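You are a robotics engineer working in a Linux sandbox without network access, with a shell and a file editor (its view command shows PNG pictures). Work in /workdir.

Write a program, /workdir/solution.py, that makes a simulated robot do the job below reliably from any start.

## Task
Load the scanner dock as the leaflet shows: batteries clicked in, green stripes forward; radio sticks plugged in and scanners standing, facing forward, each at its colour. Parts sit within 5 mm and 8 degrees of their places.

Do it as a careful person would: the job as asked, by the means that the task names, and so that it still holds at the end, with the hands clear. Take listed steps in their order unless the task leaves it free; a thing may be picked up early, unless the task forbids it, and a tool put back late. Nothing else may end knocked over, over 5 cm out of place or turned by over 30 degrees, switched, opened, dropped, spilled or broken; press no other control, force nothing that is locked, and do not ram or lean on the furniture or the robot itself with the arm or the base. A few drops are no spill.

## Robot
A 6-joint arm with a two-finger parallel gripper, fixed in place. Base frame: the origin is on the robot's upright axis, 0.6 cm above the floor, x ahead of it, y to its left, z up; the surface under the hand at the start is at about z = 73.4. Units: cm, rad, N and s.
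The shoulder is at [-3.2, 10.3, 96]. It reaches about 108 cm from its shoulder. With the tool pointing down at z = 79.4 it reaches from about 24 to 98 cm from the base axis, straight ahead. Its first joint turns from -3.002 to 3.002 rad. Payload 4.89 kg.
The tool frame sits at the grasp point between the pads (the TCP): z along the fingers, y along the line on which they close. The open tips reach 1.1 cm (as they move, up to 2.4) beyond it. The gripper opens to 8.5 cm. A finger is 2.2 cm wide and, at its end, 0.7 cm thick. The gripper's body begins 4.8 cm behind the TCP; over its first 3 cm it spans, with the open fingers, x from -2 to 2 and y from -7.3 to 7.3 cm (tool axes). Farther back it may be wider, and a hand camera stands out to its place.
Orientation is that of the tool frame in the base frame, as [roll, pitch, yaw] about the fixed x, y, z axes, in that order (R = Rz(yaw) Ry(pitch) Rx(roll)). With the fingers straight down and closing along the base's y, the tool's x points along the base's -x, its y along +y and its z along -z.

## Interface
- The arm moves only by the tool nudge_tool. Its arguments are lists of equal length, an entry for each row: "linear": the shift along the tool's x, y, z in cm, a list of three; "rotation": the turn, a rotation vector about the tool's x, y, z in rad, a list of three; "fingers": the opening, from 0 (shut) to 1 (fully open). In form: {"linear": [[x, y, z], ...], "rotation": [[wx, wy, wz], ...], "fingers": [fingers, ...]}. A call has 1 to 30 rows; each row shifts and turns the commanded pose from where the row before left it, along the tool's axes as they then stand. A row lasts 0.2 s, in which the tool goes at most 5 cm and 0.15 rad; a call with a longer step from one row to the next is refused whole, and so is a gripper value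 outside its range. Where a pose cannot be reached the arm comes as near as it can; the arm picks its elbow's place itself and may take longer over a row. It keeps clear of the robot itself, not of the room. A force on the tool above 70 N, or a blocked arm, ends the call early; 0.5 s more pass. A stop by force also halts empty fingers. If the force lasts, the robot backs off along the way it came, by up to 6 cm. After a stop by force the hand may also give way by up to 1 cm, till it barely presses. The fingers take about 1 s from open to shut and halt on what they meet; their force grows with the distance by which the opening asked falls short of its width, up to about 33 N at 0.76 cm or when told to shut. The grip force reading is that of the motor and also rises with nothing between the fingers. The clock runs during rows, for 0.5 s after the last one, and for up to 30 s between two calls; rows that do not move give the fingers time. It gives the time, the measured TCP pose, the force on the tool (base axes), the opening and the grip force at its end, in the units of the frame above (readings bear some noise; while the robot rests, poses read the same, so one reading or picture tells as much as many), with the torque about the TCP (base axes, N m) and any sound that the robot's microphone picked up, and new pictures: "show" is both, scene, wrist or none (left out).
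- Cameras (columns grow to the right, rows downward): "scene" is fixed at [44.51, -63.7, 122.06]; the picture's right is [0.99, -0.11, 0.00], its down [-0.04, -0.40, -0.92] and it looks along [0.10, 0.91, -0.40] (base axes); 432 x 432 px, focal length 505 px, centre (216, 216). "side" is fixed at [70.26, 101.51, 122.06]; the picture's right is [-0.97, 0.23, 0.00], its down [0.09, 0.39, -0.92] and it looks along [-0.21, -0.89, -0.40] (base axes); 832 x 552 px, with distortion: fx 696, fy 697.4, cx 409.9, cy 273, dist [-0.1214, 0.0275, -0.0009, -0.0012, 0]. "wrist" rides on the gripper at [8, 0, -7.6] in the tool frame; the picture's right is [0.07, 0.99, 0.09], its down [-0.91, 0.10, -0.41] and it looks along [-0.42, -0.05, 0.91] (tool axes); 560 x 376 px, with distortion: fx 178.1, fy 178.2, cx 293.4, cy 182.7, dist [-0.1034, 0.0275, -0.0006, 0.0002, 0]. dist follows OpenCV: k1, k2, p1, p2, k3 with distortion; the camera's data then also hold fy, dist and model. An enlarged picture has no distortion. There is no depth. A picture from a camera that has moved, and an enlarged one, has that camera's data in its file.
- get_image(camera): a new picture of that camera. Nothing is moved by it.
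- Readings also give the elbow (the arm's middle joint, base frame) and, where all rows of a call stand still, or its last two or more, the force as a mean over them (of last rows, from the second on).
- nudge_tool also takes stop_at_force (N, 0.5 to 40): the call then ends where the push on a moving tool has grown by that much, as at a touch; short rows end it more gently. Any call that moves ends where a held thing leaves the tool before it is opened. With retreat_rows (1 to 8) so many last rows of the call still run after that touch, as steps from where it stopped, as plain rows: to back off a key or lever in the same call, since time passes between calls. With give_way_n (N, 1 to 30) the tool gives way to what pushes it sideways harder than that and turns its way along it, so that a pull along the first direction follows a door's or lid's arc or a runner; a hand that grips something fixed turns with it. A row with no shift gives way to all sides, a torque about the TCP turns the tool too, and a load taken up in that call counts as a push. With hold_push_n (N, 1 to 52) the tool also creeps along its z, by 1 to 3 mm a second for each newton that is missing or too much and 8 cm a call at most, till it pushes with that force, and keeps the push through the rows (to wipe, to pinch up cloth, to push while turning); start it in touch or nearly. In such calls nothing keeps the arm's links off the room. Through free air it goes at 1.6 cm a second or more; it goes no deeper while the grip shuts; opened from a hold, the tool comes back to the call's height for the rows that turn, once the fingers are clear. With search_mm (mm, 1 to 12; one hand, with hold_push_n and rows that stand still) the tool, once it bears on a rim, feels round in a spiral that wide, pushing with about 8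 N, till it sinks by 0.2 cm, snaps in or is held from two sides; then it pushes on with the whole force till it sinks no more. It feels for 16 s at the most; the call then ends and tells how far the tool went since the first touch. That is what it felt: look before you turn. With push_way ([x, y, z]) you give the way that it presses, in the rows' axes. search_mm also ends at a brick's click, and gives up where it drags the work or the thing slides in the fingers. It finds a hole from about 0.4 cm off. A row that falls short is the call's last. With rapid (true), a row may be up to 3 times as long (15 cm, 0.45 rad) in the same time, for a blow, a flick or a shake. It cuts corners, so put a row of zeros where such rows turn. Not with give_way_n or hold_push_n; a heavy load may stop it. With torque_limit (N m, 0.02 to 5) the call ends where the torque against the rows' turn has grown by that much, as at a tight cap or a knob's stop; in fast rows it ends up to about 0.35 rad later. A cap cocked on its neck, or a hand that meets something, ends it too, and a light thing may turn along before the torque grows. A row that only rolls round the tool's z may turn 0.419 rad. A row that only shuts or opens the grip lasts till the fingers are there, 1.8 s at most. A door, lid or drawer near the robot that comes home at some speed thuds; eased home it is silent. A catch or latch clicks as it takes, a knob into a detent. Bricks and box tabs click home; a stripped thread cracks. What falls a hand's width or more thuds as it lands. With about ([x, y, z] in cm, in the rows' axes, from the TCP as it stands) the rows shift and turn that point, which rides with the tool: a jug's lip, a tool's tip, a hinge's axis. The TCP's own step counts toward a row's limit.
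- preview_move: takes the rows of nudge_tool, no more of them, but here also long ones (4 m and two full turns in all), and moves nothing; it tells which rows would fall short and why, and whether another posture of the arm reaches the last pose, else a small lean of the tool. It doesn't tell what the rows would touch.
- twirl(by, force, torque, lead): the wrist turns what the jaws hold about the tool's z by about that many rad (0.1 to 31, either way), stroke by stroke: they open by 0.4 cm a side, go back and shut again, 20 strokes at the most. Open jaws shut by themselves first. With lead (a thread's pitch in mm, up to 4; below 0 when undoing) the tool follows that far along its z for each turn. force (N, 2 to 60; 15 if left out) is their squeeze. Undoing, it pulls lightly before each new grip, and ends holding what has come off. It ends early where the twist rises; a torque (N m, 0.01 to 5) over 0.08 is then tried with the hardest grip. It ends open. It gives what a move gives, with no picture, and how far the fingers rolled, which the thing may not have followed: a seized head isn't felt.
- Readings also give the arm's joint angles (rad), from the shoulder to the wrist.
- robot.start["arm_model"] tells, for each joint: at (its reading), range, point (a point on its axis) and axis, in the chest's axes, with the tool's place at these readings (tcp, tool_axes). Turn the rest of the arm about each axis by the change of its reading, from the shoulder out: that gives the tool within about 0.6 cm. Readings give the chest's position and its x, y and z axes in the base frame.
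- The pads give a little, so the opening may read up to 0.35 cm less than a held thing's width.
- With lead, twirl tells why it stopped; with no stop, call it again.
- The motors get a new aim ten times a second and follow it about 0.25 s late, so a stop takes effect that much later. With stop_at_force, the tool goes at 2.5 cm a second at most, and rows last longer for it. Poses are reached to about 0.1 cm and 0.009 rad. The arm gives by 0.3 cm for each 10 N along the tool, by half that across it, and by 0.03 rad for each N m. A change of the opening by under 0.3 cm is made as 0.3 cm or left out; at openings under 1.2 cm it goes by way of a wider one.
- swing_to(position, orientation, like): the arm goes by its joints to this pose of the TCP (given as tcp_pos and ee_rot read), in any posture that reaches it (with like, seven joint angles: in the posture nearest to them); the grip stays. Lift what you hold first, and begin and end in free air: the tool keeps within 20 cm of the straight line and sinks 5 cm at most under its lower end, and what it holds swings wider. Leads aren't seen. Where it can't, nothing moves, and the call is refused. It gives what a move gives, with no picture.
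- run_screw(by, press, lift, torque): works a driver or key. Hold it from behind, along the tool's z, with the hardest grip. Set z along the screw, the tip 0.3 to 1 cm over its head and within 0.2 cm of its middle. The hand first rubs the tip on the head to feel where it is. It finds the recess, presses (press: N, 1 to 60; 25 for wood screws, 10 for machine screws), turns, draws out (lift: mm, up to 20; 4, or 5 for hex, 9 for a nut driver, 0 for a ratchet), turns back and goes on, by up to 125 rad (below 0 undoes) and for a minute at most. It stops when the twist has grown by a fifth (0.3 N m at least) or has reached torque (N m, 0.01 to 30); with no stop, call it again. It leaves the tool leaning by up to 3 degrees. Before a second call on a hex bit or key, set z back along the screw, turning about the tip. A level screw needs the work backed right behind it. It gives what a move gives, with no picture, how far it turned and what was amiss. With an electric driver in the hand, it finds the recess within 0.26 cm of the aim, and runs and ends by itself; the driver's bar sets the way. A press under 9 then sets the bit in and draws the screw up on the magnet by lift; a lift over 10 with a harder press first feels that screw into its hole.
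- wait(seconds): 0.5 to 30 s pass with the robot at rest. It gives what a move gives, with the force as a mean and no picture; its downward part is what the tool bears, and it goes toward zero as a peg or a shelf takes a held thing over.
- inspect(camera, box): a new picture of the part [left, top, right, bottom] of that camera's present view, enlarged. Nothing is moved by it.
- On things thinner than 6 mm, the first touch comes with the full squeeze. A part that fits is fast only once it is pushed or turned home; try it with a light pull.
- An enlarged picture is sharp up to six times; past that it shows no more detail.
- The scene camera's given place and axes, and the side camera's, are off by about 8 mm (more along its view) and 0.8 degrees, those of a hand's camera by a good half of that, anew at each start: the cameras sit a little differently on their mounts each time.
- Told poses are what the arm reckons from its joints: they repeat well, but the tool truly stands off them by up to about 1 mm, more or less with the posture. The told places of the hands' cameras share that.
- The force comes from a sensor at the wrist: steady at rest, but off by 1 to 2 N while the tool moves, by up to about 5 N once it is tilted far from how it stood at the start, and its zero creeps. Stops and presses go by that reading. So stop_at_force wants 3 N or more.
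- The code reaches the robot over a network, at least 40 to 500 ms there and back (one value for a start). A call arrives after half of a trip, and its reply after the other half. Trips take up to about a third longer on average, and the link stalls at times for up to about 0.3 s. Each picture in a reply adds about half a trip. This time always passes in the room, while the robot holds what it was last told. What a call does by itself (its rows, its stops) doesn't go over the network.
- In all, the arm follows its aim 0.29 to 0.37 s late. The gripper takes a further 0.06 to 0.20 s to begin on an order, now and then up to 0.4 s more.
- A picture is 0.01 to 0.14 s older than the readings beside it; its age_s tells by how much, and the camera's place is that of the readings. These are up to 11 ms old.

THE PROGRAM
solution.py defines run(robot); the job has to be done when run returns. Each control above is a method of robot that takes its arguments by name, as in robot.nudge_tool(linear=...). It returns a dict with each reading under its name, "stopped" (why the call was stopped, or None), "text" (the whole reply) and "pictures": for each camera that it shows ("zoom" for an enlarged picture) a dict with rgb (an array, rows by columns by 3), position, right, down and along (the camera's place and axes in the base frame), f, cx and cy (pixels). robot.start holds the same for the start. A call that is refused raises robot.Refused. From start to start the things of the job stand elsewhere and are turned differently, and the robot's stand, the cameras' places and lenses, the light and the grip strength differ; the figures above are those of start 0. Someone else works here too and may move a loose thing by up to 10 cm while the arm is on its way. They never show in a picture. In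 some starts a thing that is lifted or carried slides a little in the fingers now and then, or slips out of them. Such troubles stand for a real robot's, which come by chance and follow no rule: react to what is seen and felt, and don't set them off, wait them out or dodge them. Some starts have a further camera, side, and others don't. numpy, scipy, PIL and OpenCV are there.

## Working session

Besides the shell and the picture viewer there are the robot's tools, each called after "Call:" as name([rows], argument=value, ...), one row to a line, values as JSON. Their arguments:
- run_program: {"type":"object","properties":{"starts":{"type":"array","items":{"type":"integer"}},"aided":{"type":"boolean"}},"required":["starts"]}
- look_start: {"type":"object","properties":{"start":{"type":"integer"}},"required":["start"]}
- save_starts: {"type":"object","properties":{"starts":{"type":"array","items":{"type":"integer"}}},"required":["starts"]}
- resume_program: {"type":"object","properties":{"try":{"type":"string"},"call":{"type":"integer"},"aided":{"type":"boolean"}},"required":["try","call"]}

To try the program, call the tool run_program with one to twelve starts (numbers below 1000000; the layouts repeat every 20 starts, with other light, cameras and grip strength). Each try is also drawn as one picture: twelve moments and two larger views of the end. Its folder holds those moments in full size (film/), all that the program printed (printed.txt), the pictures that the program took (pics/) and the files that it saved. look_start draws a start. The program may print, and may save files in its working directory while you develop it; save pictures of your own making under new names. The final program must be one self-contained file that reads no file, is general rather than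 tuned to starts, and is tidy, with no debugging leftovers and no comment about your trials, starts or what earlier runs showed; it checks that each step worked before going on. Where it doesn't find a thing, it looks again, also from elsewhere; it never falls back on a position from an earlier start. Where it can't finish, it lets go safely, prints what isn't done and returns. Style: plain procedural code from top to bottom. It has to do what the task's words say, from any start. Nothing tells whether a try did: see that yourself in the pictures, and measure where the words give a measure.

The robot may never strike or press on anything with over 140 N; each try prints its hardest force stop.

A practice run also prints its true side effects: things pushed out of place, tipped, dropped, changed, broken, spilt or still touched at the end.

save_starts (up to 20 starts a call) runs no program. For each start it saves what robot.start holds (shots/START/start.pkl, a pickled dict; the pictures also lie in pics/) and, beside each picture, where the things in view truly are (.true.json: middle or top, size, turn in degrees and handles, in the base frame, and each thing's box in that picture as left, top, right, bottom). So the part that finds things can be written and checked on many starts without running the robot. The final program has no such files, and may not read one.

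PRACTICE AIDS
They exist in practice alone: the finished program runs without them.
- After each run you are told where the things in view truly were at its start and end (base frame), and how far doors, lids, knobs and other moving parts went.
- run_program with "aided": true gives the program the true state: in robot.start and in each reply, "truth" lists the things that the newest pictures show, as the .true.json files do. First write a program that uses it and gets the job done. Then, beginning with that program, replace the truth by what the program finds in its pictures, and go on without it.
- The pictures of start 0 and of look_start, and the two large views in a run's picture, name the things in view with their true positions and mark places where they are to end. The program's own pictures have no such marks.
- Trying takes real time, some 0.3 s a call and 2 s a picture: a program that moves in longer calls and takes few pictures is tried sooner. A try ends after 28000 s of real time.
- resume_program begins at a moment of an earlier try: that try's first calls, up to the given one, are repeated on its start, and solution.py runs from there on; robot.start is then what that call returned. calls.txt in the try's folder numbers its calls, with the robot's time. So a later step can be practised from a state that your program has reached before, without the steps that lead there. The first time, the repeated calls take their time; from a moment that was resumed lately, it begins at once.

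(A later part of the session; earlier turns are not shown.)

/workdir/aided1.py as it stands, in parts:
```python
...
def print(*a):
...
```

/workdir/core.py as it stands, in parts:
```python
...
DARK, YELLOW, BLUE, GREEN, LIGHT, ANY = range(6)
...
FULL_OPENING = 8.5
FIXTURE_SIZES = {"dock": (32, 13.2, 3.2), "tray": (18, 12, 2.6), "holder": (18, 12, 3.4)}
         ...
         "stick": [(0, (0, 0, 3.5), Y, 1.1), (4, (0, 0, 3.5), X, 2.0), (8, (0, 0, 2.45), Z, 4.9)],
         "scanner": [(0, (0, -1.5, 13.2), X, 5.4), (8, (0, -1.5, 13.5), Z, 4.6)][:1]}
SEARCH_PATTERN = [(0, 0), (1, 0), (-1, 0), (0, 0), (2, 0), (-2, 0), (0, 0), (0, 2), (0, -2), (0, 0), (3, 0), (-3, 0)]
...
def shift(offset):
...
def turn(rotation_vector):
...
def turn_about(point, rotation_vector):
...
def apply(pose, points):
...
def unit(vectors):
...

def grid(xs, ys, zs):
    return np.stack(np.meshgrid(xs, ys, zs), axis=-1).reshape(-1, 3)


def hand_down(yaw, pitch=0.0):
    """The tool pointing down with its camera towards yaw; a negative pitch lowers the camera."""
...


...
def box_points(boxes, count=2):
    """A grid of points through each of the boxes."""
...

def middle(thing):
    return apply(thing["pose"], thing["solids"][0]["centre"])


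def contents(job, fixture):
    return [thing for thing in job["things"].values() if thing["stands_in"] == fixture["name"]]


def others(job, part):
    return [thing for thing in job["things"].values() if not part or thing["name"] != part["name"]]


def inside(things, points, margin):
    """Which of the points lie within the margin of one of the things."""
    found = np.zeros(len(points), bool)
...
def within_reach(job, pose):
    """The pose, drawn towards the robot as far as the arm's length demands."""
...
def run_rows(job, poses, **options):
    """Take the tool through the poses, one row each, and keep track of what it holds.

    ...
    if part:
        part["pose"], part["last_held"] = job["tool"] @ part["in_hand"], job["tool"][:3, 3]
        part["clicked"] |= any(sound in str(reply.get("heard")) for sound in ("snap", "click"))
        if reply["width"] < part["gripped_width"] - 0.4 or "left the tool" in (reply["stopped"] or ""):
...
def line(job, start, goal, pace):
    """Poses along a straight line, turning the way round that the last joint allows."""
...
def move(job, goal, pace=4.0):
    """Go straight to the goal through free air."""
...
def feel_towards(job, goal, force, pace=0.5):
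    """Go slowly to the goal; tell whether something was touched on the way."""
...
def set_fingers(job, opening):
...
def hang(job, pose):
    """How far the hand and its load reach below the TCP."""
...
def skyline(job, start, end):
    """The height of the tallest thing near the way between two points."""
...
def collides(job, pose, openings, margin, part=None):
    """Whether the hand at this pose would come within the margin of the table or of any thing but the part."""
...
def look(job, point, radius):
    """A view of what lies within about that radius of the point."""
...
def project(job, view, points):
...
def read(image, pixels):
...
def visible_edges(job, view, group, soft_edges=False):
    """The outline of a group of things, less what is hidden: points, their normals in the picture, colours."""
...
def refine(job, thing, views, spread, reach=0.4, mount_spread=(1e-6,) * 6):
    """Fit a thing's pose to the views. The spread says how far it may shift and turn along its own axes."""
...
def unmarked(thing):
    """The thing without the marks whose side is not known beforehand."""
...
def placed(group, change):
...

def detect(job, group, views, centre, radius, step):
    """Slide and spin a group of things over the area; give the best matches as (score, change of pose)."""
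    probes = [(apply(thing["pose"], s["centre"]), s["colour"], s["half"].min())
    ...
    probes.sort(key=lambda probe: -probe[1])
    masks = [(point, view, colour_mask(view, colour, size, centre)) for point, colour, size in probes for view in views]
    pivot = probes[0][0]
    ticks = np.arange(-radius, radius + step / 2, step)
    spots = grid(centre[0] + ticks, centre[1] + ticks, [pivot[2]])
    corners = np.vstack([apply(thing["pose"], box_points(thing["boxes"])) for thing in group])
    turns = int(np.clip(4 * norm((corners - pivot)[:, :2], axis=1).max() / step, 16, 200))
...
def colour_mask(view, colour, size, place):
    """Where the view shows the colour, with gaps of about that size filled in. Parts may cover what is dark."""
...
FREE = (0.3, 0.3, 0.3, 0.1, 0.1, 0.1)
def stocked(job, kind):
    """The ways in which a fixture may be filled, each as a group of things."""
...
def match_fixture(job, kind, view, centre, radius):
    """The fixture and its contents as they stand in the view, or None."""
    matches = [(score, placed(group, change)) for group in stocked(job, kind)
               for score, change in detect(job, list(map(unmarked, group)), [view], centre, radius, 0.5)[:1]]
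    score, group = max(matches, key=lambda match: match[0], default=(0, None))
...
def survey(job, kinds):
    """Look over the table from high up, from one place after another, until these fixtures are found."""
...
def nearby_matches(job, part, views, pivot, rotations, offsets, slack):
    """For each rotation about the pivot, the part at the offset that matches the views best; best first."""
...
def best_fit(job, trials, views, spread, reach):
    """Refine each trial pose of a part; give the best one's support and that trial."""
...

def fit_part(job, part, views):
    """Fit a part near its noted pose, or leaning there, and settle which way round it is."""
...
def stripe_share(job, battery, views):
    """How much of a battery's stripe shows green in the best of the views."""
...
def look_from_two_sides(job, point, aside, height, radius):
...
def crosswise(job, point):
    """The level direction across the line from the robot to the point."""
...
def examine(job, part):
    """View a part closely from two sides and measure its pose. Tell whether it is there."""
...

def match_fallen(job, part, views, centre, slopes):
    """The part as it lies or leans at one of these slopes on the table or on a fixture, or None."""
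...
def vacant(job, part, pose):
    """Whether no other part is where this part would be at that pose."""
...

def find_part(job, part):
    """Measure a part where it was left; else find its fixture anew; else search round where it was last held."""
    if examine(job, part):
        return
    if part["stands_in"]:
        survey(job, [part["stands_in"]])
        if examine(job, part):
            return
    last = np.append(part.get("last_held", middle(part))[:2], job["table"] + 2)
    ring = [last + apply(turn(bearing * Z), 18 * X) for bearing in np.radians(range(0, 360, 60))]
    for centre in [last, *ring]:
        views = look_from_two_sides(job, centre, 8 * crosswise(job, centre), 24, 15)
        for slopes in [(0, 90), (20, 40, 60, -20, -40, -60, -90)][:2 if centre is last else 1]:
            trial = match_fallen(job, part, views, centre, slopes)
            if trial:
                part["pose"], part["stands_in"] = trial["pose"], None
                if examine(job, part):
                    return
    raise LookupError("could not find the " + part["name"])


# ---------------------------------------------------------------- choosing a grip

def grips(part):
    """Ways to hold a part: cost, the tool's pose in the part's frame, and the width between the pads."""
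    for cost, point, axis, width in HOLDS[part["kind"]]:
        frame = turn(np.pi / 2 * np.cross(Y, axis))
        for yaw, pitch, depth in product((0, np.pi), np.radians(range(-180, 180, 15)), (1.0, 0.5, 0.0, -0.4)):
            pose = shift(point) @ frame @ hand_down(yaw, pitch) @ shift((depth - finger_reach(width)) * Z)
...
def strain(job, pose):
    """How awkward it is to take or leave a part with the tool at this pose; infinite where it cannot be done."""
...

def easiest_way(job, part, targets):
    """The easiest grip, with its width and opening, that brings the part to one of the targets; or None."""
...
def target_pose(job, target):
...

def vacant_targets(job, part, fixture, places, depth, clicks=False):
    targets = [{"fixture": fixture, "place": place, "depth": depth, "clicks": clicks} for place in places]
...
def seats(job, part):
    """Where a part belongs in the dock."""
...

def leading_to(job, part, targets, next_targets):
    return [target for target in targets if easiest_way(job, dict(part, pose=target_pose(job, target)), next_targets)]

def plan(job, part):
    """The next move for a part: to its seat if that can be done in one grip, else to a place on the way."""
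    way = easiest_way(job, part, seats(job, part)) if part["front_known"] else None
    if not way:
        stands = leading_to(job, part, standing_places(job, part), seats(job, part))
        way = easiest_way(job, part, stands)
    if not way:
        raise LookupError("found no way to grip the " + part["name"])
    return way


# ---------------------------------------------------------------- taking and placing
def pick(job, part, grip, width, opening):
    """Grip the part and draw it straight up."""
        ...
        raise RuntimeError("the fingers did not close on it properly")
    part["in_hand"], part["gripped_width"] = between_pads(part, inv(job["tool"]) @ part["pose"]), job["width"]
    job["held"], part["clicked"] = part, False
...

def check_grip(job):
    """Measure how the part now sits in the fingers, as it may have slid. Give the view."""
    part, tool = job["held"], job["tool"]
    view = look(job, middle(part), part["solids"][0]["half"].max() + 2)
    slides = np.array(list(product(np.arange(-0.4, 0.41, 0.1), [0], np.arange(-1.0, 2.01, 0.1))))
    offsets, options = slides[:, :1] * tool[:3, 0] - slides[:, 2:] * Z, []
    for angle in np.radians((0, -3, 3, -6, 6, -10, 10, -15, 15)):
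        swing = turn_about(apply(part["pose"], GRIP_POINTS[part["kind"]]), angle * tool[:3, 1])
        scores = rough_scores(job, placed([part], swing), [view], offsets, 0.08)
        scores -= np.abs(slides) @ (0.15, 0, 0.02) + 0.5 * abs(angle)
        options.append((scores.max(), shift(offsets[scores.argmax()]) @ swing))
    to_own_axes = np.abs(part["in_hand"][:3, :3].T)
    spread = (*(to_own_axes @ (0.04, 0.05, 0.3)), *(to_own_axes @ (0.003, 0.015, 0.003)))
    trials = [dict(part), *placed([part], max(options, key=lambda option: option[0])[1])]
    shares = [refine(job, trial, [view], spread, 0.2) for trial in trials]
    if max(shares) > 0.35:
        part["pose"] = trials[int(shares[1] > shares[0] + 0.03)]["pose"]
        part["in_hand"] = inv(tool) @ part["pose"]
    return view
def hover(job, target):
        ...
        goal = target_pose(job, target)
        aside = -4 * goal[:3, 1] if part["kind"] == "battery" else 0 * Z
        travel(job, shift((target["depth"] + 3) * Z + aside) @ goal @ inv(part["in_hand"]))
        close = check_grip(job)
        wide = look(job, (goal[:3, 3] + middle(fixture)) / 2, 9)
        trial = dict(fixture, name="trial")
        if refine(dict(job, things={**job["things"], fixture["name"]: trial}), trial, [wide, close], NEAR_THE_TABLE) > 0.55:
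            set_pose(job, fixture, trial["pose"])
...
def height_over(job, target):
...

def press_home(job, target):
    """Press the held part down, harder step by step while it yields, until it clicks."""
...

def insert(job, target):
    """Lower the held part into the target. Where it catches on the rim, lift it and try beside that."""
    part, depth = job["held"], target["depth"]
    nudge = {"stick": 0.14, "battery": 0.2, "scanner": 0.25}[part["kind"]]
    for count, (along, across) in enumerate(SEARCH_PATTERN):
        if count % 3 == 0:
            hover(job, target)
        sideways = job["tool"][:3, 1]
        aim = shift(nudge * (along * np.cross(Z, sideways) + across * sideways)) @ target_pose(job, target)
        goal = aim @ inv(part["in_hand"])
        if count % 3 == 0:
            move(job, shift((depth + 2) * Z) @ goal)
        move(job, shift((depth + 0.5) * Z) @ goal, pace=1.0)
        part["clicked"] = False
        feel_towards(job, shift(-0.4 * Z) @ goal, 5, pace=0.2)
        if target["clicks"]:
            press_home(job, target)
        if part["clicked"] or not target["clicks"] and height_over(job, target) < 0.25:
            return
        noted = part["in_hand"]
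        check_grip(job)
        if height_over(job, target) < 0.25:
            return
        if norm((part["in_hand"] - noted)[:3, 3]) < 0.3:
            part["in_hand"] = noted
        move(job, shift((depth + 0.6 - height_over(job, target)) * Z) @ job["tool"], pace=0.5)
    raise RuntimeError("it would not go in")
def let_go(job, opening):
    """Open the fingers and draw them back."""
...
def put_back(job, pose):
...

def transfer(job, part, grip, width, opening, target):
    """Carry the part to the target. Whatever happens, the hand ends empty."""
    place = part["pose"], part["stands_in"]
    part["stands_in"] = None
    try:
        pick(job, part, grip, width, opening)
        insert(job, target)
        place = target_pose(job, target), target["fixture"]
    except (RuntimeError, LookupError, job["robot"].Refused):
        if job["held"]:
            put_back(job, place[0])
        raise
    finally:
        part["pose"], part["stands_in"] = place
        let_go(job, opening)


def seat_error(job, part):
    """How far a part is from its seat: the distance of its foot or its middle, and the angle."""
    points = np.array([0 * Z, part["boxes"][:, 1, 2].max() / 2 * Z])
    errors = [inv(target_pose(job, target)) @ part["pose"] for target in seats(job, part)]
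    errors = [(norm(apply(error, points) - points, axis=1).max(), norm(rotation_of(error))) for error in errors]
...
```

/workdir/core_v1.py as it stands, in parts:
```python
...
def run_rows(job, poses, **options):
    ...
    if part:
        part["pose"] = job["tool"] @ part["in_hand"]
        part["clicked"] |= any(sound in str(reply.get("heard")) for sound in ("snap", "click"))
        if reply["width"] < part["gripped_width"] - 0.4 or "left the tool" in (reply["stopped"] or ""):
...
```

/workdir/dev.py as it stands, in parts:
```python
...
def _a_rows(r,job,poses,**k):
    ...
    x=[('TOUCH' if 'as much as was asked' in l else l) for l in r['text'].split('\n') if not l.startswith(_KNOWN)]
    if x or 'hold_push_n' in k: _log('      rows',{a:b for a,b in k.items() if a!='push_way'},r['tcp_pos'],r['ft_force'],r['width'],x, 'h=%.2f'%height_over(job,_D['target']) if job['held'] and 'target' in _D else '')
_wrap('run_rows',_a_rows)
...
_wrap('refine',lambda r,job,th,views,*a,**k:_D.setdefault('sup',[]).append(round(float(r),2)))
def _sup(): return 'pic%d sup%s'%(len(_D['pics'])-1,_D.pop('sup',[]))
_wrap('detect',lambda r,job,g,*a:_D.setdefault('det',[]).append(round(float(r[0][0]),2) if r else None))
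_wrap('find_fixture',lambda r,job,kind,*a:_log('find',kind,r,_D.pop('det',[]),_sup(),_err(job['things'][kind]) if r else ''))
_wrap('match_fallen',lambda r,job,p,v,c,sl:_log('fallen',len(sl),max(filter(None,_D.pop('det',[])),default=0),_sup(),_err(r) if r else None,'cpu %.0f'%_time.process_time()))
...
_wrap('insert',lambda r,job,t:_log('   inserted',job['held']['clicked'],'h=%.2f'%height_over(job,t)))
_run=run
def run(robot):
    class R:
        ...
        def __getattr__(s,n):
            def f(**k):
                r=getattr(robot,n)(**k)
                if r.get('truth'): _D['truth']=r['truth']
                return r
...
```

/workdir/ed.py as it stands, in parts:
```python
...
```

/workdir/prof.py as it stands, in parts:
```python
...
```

View /workdir/v.png

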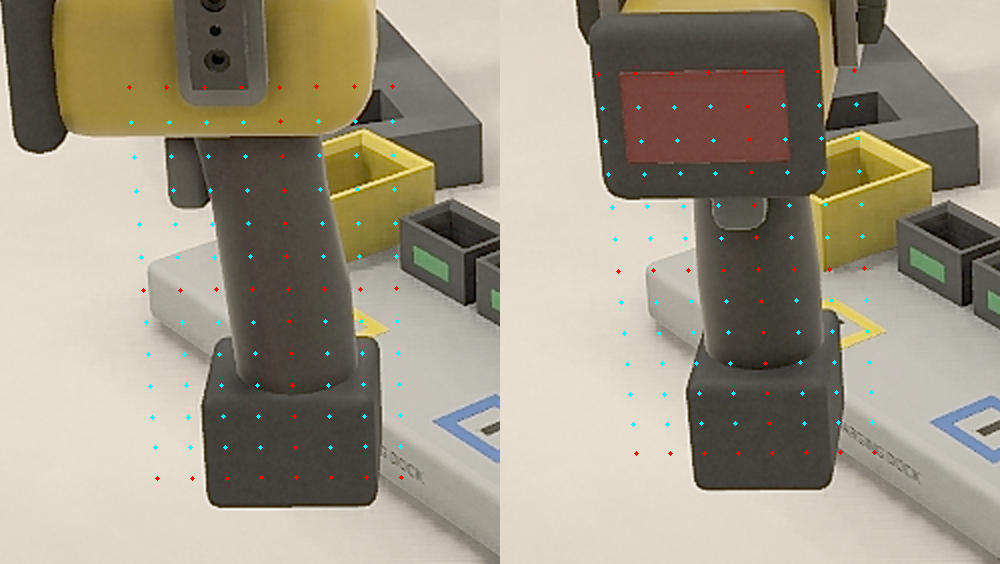

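```bash
cd /workdir
python - <<'EOF'
import ed
from ed import rep,func,save
rep('''(8, (0, -1.5, 13.5), Z, 4.6)][:1]}''','''(8, (0, -0.1, 6.3), (0, 0.9945, 0.1045), 3.35)]}''')
rep('''        part["pose"], part["last_held"] = job["tool"] @ part["in_hand"], job["tool"][:3, 3]
''','''        part["pose"] = job["tool"] @ part["in_hand"]
''')
rep('''def grid(xs''','''def swing_between(start, end):
    """The shortest rotation that takes one unit vector to another."""
    return unit(np.cross(start, end)) * np.arccos(np.clip(np.dot(start, end), -1, 1))


def grid(xs''')
rep('''def hand_down''','''def area_round(centre, radius, step):
    ticks = np.arange(-radius, radius + step / 2, step)
    return centre + grid(ticks, ticks, [0])


def hand_down''')
rep('''def middle(thing):
    return apply(thing["pose"], thing["solids"][0]["centre"])
''','''def middle(thing):
    return apply(thing["pose"], thing["solids"][0]["centre"])


def resting(part, attitude, spot):
    """The pose in which a part with that attitude rests on the spot."""
    corners = apply(attitude, box_points(part["boxes"]))
    return shift(spot - np.append(corners[:, :2].mean(axis=0), corners[:, 2].min())) @ attitude


def lying(face, slope=0.0):
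    """The attitude of a part on one of its four sides, its top end raised by the slope."""
    return turn((np.pi / 2 - slope) * X) @ turn(face * np.pi / 2 * Z)
''')
rep('def detect(job, group, views, centre, radius, step):','def detect(job, group, views, spots, step):')
rep('''over the area; give''','''over the spots; give''')
rep('''    masks = [(point, view, colour_mask(view, colour, size, centre)) for point, colour, size in probes for view in views]
    pivot = probes[0][0]
    ticks = np.arange(-radius, radius + step / 2, step)
    spots = grid(centre[0] + ticks, centre[1] + ticks, [pivot[2]])
''','''    pivot, centre = probes[0][0], spots.mean(axis=0)
    masks = [(point, view, colour_mask(view, colour, size, centre)) for point, colour, size in probes for view in views]
    spots = spots * (1, 1, 0) + pivot[2] * Z
''')
rep('''    matches = [(score, placed(group, change)) for group in stocked(job, kind)
               for score, change in detect(job, list(map(unmarked, group)), [view], centre, radius, 0.5)[:1]]''','''    spots = area_round(centre, radius, 0.5)
    matches = [(score, placed(group, change)) for group in stocked(job, kind)
               for score, change in detect(job, list(map(unmarked, group)), [view], spots, 0.5)[:1]]''')
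func('fit_part','''
def fit_level(job, part, views):
    """Fit the part as resting squarely on the face that it is nearest to resting on."""
    axis = np.abs(part["pose"][2, :3]).argmax()
    up = part["pose"][:3, axis] * np.sign(part["pose"][2, axis])
    trials = placed([part], turn_about(middle(part), swing_between(up, Z)))
    return best_fit(job, trials, views, (0.3, 0.3, 0.3, *(0.015 + 0.1 * np.eye(3)[axis])), 0.4)


def fit_part(job, part, views):
    """Fit a part near its noted pose, or leaning there, and settle which way round it is."""
    ticks, leans = np.linspace(-0.8, 0.8, 9), np.linspace(-0.36, 0.36, 7)
    near = nearby_matches(job, unmarked(part), views, 0 * Z, [0 * Z], grid(ticks, ticks, [0]), 0.15)
    share, trial = fit_level(job, near[0], views)
    if share < 0.75:
        offsets = grid(1.5 * ticks, 1.5 * ticks, np.arange(-0.6, 2.8, 0.3))
        near += nearby_matches(job, unmarked(part), views, 0 * Z, grid(leans, leans, [0]), offsets, 0.25)[:6]
        leaning_share, leaning = best_fit(job, near, views, FREE, 0.6)
        if leaning_share > share + 0.1:
            share, trial = leaning_share - 0.1, leaning
    if share < 0.5:
        return False
    flips = {"battery": (0 * Z, Z, X, Y), "stick": (0 * Z, X), "scanner": (0 * Z,)}[part["kind"]]
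    turned = [dict(part, pose=trial["pose"] @ turn_about(part["solids"][0]["centre"], np.pi * axis)) for axis in flips]
    evidence = stripe_share if part["kind"] == "battery" else support
    part["pose"] = max(turned, key=lambda thing: evidence(job, thing, views) + 0.05 * (thing is turned[0]))["pose"]
    part["front_known"] = part["kind"] != "battery" or stripe_share(job, part, views) > 0.4
    if part["kind"] == "battery" and part["front_known"]:
        refine(job, part, views, (0.1, 0.1, 0.1, 0.01, 0.01, 0.01), 0.15)
    return True
''')
func('match_fallen','''
def without_known_edges(job, part, view):
    """The view with no colour along the edges of other things, so that these cannot pass for the part's."""
    keep = np.ones(view["image"].shape[:2], np.float32)
    for pixel in project(job, view, visible_edges(job, view, others(job, part))[0]):
        cv2.circle(keep, pixel.round().astype(int).tolist(), 4, 0, -1)
    colours = view["colours"].copy()
    colours[DARK] *= keep
    return dict(view, colours=colours)


def match_fallen(job, part, views, centre, slopes):
    """The part as it lies or leans at one of these slopes on the table or on a fixture, or None."""
    step, faces = {"battery": (0.4, 2), "stick": (0.3, 2), "scanner": (0.7, 4)}[part["kind"]]
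    spots = area_round(centre, 20, step)
    fixtures = [job["things"][kind] for kind in FIXTURE_SIZES]
    floors = [(0, spots[~inside(fixtures, spots, -1)])]
    floors += [(FIXTURE_SIZES[fixture["kind"]][2], spots[inside([fixture], spots, 0)]) for fixture in fixtures]
    matches = []
    for face, slope, (floor, area) in product(range(faces), np.radians(slopes), floors):
        if part["kind"] == "scanner":
            area = spots
        if len(area):
            group = [dict(unmarked(part), pose=resting(part, lying(face, slope), (job["table"] + floor) * Z))]
            matches += [(score, *placed(group, change)) for score, change in detect(job, group, views, area, step)]
    trials = (trial for _, trial in sorted(matches, key=lambda match: -match[0]) if vacant(job, part, trial["pose"]))
    share, trial = best_fit(job, islice(trials, 25), views, FREE, 1.5 * step)
    return trial if share > 0.5 and vacant(job, part, trial["pose"]) else None
''')
func('find_part','''
def find_part(job, part):
    """Measure a part where it was left; else find its fixture anew; else search all round for it."""
    if examine(job, part):
        return
    if part["stands_in"]:
        survey(job, [part["stands_in"]])
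        if examine(job, part):
            return
    last = np.append(middle(part)[:2], job["table"] + 1.3)
    ring = [last + apply(turn(bearing * Z), 20 * crosswise(job, last)) for bearing in np.radians((90, 0, 180, 270))]
    for centre in [last, *ring]:
        views = look_from_two_sides(job, centre, 10 * crosswise(job, centre), 30, 20)
        views = [without_known_edges(job, part, view) for view in views]
        for slopes in ((0, 90), (20, 40, 60, -20, -40, -60, -90)):
            trial = match_fallen(job, part, views, centre, slopes)
            if trial:
                part["pose"], part["stands_in"] = trial["pose"], None
                if examine(job, part):
                    return
    raise LookupError("could not find the " + part["name"])
''')
rep('turn(np.pi / 2 * np.cross(Y, axis))','turn(swing_between(Y, axis))')
rep('(1.0, 0.5, 0.0, -0.4)','(1.0, 0.5, 0.1, -0.2, -0.6)')
func('easiest_way','''
def ways(job, part, targets):
    """For each target that the part can be brought to, easiest first: grip, width, opening and target."""
    options, served = [], set()
    for grip_cost, grip, width in grips(part):
        start = part["pose"] @ grip
        taking = grip_cost + strain(job, start)
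        for opening in (min(width + 2.4, FULL_OPENING), width + 1.2) if taking < np.inf else ():
            if not collides(job, start, (width, opening), 0.1, part):
                for number, target in enumerate(targets):
                    end = target_pose(job, target) @ grip
                    if end[2, 2] < -0.95 or not target["clicks"]:
                        options.append((taking + strain(job, end) + width - opening, number, end, grip, width, opening))
    for cost, number, end, grip, width, opening in sorted(options, key=lambda option: option[0]):
        if cost < np.inf and number not in served and not collides(job, end, (width, opening), 0.1, part):
            served.add(number)
            yield grip, width, opening, targets[number]
''')
func('leading_to','''
def lying_places(job, part):
    """Places to lay a part down facing another way: on the tray, on the dock's front, or where it is."""
    spots = [("tray", (x, 0, 2.6)) for x in (0, -5, 5)] + [("dock", (0, -3.2, 3.2))]
    if part["kind"] == "scanner":
        here = apply(inv(job["things"]["dock"]["pose"]) @ part["pose"], (0, -2, 9)) * (1, 1, 0)
        spots = [("dock", spot) for spot in area_round(here, 6, 6)]
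    targets = []
    for (fixture, spot), face, yaw in product(spots, range(4), np.radians(range(0, 360, 45))):
        target = new_target(fixture, resting(part, turn(yaw * Z) @ lying(face), spot), 0)
        points = apply(shift(0.7 * Z) @ target_pose(job, target), box_points(part["boxes"], 5))
        if not inside(others(job, part), points, 0.5).any():
            targets.append(target)
    return targets
''')
func('vacant_targets','''
def new_target(fixture, place, depth, clicks=False):
    return {"fixture": fixture, "place": place, "depth": depth, "clicks": clicks}


def vacant_targets(job, part, fixture, places, depth, clicks=False):
    targets = [new_target(fixture, place, depth, clicks) for place in places]
    return [target for target in targets if vacant(job, part, target_pose(job, target))]
''')
func('plan','''
def plan(job, part):
    """The next move for a part: into its seat, else stood up for a new grip, else laid down more handily."""
    for way in ways(job, part, seats(job, part) if part["front_known"] else []):
        return way
    for places, next_places in ((standing_places, seats), (lying_places, standing_places)):
        for way in ways(job, part, places(job, part)):
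            if any(ways(job, dict(part, pose=target_pose(job, way[-1])), next_places(job, part))):
                return way
    raise LookupError("found no way to grip the " + part["name"])
''')
rep('between_pads(part, inv(job["tool"]) @ part["pose"])','between_pads(grip, inv(job["tool"]) @ part["pose"])')
func('between_pads','''
def between_pads(grip, in_hand):
    """The nearest pose in which the part lies flat and centred between the pads."""
    axis, centre = (in_hand @ grip)[:3, 1], (in_hand @ grip)[:3, 3]
    return shift(-centre[1] * Y) @ turn_about(centre, swing_between(axis, Y)) @ in_hand
''')
func('check_grip','''
def check_grip(job):
    """Measure how the part now sits in the fingers: it may have slid down, or been pushed askew. Give the view."""
    part, tool = job["held"], job["tool"]
    view = look(job, middle(part), part["solids"][0]["half"].max() + 2)
    pivot, drops = apply(inv(part["in_hand"]), Z), np.arange(-2, 1.01, 0.1)
    to_own_axes = np.kron(np.eye(2), np.abs(part["in_hand"][:3, :3].T))
    slid = nearby_matches(job, part, [view], pivot, [0 * Z], np.outer(drops, Z), 0.08)
    share, trial = best_fit(job, [dict(part), *slid], [view], to_own_axes @ (0.02, 0.05, 0.3, 0.003, 0.015, 0.003), 0.2)
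    offsets = grid(np.arange(-0.5, 0.51, 0.1), [0], drops) @ np.array([tool[:3, 0], tool[:3, 1], Z])
    askew = nearby_matches(job, part, [view], pivot, np.outer(np.arange(-0.42, 0.43, 0.06), tool[:3, 1]), offsets, 0.08)
    askew_share, askew = best_fit(job, askew[:3], [view], to_own_axes @ (0.1, 0.05, 0.3, 0.003, 0.03, 0.003), 0.2)
    if askew_share > share + 0.15:
        share, trial = askew_share, askew
    if share > 0.35:
        part["pose"], part["in_hand"] = trial["pose"], inv(tool) @ trial["pose"]
    return view
''')
rep('''        close = check_grip(job)
''','''        close = check_grip(job)
        if not target["depth"]:
            return
''')
rep('''        aside = -4 * goal[:3, 1] if part["kind"] == "battery" else 0 * Z''','''        aside = -4 * goal[:3, 1] if part["kind"] == "battery" and target["clicks"] else 0 * Z''')
func('press_home','''
def is_home(job, target):
    return job["held"]["clicked"] if target["clicks"] else height_over(job, target) < 0.5


def press_home(job, target):
    """Press the held part down, harder step by step for as long as it yields. Tell whether it went home."""
    for force in (9, 18, 27, 36, 44, 52) if target["clicks"] else (6, 12):
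        before = height_over(job, target)
        if is_home(job, target) or before < -0.3:
            break
        run_rows(job, [job["aim"]] * 4, hold_push_n=force, push_way=(-job["tool"][2, :3]).tolist())
        if force > 9 and height_over(job, target) > before - 0.04:
            break
        if not target["clicks"] and height_over(job, target) < before - 0.2:
            feel_towards(job, shift((-0.7 - height_over(job, target)) * Z) @ job["tool"], 8, pace=0.2)
    return is_home(job, target)
''')
func('insert','''
def insert(job, target):
    """Lower the held part into the target. Where it catches on the rim, lift it and try beside that."""
    part, depth = job["held"], target["depth"]
    nudge = 0.14 if part["kind"] == "stick" else 0.2
    for count, (along, across) in enumerate(SEARCH_PATTERN):
        if count % 3 == 0:
            hover(job, target)
        sideways = job["tool"][:3, 1]
        beside = nudge * (along * np.cross(Z, sideways) + across * sideways)
        goal = shift(beside) @ target_pose(job, target) @ inv(part["in_hand"])
        for height in (depth + 2.5, depth + 1) if count % 3 == 0 else [height_over(job, target)]:
            move(job, shift(height * Z) @ goal, pace=1.5)
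        part["clicked"] = False
        feel_towards(job, shift(-0.7 * Z) @ goal, 5, pace=0.2)
        if press_home(job, target):
            return
        noted, reckoned = part["in_hand"], height_over(job, target)
        check_grip(job)
        if norm((part["in_hand"] - noted)[:3, 3]) < 0.3:
            part["in_hand"] = noted
            if abs(reckoned) < 0.12:
                return
        move(job, shift((max(depth - reckoned, 0) + 0.6) * Z) @ job["tool"], pace=0.5)
    raise RuntimeError("it would not go in")
''')
func('transfer','''
def transfer(job, part, grip, width, opening, target):
    """Carry the part to the target. Whatever happens, the hand ends empty and the part's place is noted."""
    home, fixture = part["pose"], part["stands_in"]
    part["stands_in"] = None
    try:
        pick(job, part, grip, width, opening)
        insert(job, target)
    except (RuntimeError, LookupError, job["robot"].Refused):
        if job["held"]:
            put_back(job, home)
        raise
    finally:
        places = [(home, fixture), (target_pose(job, target), target["fixture"])]
        distances = [norm((pose - part["pose"])[:2, 3]) for pose, _ in places]
        if min(distances) < 3:
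            part["pose"], part["stands_in"] = places[int(distances[1] < distances[0] + 0.5)]
        else:
            part["pose"] = shift((job["table"] - part["pose"][2, 3]) * Z) @ part["pose"]
        let_go(job, opening)
''')
save()
d=open('dev.py').read()
d=d.replace("""'h=%.2f'%height_over(job,_D['target'])""","""'%s h=%.2f'%(np.round((job['held']['pose']-target_pose(job,_D['target']))[:3,3]*(1,1,0)@job['tool'][:3,:2],2),height_over(job,_D['target']))""")
d=d.replace("""                if r.get('truth')""","""                if 'left the tool' in str(r.get('stopped')) or (r.get('heard') and n!='nudge_tool'): _log('!!!',n,r.get('tcp_pos'),r.get('stopped'),r.get('heard'))
                if r.get('truth')""")
d=d.replace("_run=run","import builtins as _b\ndef print(*a,**k):\n    _b.print(*a,**k)\n    if not k: _log('PRINT',*a)\n_run=run")
d=d.replace("def _sup(): return 'pic%d sup%s'%(len(_D['pics'])-1,_D.pop('sup',[]))","def _sup():\n    s=_D.pop('sup',[])\n    return 'pic%d sup%s'%(len(_D['pics'])-1,s if len(s)<6 else [s[0],'..',max(s[1:])])")
open('dev.py','w').write(d)
open('drop.py','w').write('''

# ======== dev fault injection
_hover=hover
_rng=None
def hover(job,target):
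    global _rng
    if _rng is None: _rng=np.random.default_rng(int(job['table']*1e4))
    part=job['held']
    if part['kind'] in _DROP and not part.get('_dropped'):
        part['_dropped']=True
        goal=shift((target['depth']+3)*Z)@target_pose(job,target)@inv(part['in_hand'])
        h=skyline(job,job['tool'][:3,3],goal[:3,3])+2.5+hang(job,goal)
        up=lambda p: within_reach(job,shift(max(h-p[2,3],0)*Z)@p)
        move(job,up(job['tool']))
        poses=line(job,job['aim'],up(goal),4)[:30]
        run_rows(job,poses[:_rng.integers(1,len(poses)+1)])
        job['held']=None; set_fingers(job,job['width']+1)
        raise RuntimeError('DROPPED at %s'%np.round(part['pose'][:3,3],1))
    return _hover(job,target)
''')
EOF
(cat core.py drop.py dev.py; echo "_DROP=('battery','stick','scanner')") > solution.py; python -c "import solution"; python chk.py | head -3
```

```text
True 2.7820188999176025 0.6973180076628352
[88.94868607 -1.25935588 83.66568172] 7.580372734036343
[[ 0.  -1.  -0.   0. ]
```

Call:
run_program(starts=[23], aided=true)

```text
start 23: the program ran to its end; ended at 1012 s after 530 calls; force stops 0; side effects: none; picture: runs/016_start23/film.png
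truly, at the start (base frame, cm): scanner dock middle [69.3, 12.9, 78.0], turned -78.0 degrees; yellow stocktake scanner middle [72.3, 38.6, 83.3], turned -97.0 degrees; blue stocktake scanner middle [73.5, 48.1, 83.3], turned -97.0 degrees; scanner battery middle [71.5, -12.1, 78.6], turned 101.0 degrees; scanner battery middle [72.2, -17.4, 78.6], turned -83.0 degrees; scanner battery middle [72.9, -22.8, 78.6], turned 97.0 degrees; yellow radio stick middle [66.7, -21.7, 77.8], turned 97.0 degrees; blue radio stick middle [65.8, -14.7, 77.8], turned 97.0 degrees; battery holder middle [69.2, -17.8, 76.0], turned -83.0 degrees
truly, at the end (base frame, cm): scanner dock middle [69.3, 12.9, 78.0], turned -78.0 degrees; yellow stocktake scanner middle [42.7, 36.6, 82.6], turned -90.0 degrees; blue stocktake scanner middle [72.1, 0.9, 85.9], turned -78.0 degrees; scanner battery middle [73.5, 8.3, 81.3], turned -78.0 degrees; scanner battery middle [66.0, 11.7, 78.9], turned -157.0 degrees; scanner battery middle [71.3, 18.9, 81.2], turned -78.0 degrees; yellow radio stick middle [64.6, 17.6, 79.5], turned -168.0 degrees; blue radio stick middle [70.5, -4.7, 75.7], turned -4.0 degrees; scanner dock leaflet middle [99.2, 1.6, 88.0], turned -92.0 degrees; battery holder middle [69.2, -17.8, 76.0], turned -82.0 degrees
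battery 1: DROPPED at [71.3 18.9 84.4]
battery 2: DROPPED at [72.3  5.9 87.1]
found no way to grip the battery 2
battery 2 NOT DONE
battery 3: DROPPED at [71.6 13.9 86.9]
blue stick: DROPPED at [66.2 -6.4 87.1]
found no way to grip the blue stick
blue stick NOT DONE
yellow stick: DROPPED at [65.   8.5 87.1]
yellow scanner: DROPPED at [73.  35.  93.7]
yellow scanner: the fingers did not close on it properly
yellow scanner: the fingers did not close on it properly
yellow scanner: the fingers did not close on it properly
yellow scanner: the fingers did not close on it properly
yellow scanner: the fingers did not close on it properly
yellow scanner: the fingers did not close on it properly
yellow scanner NOT DONE
blue scanner: DROPPED at [74.5 16.9 87.2]
```

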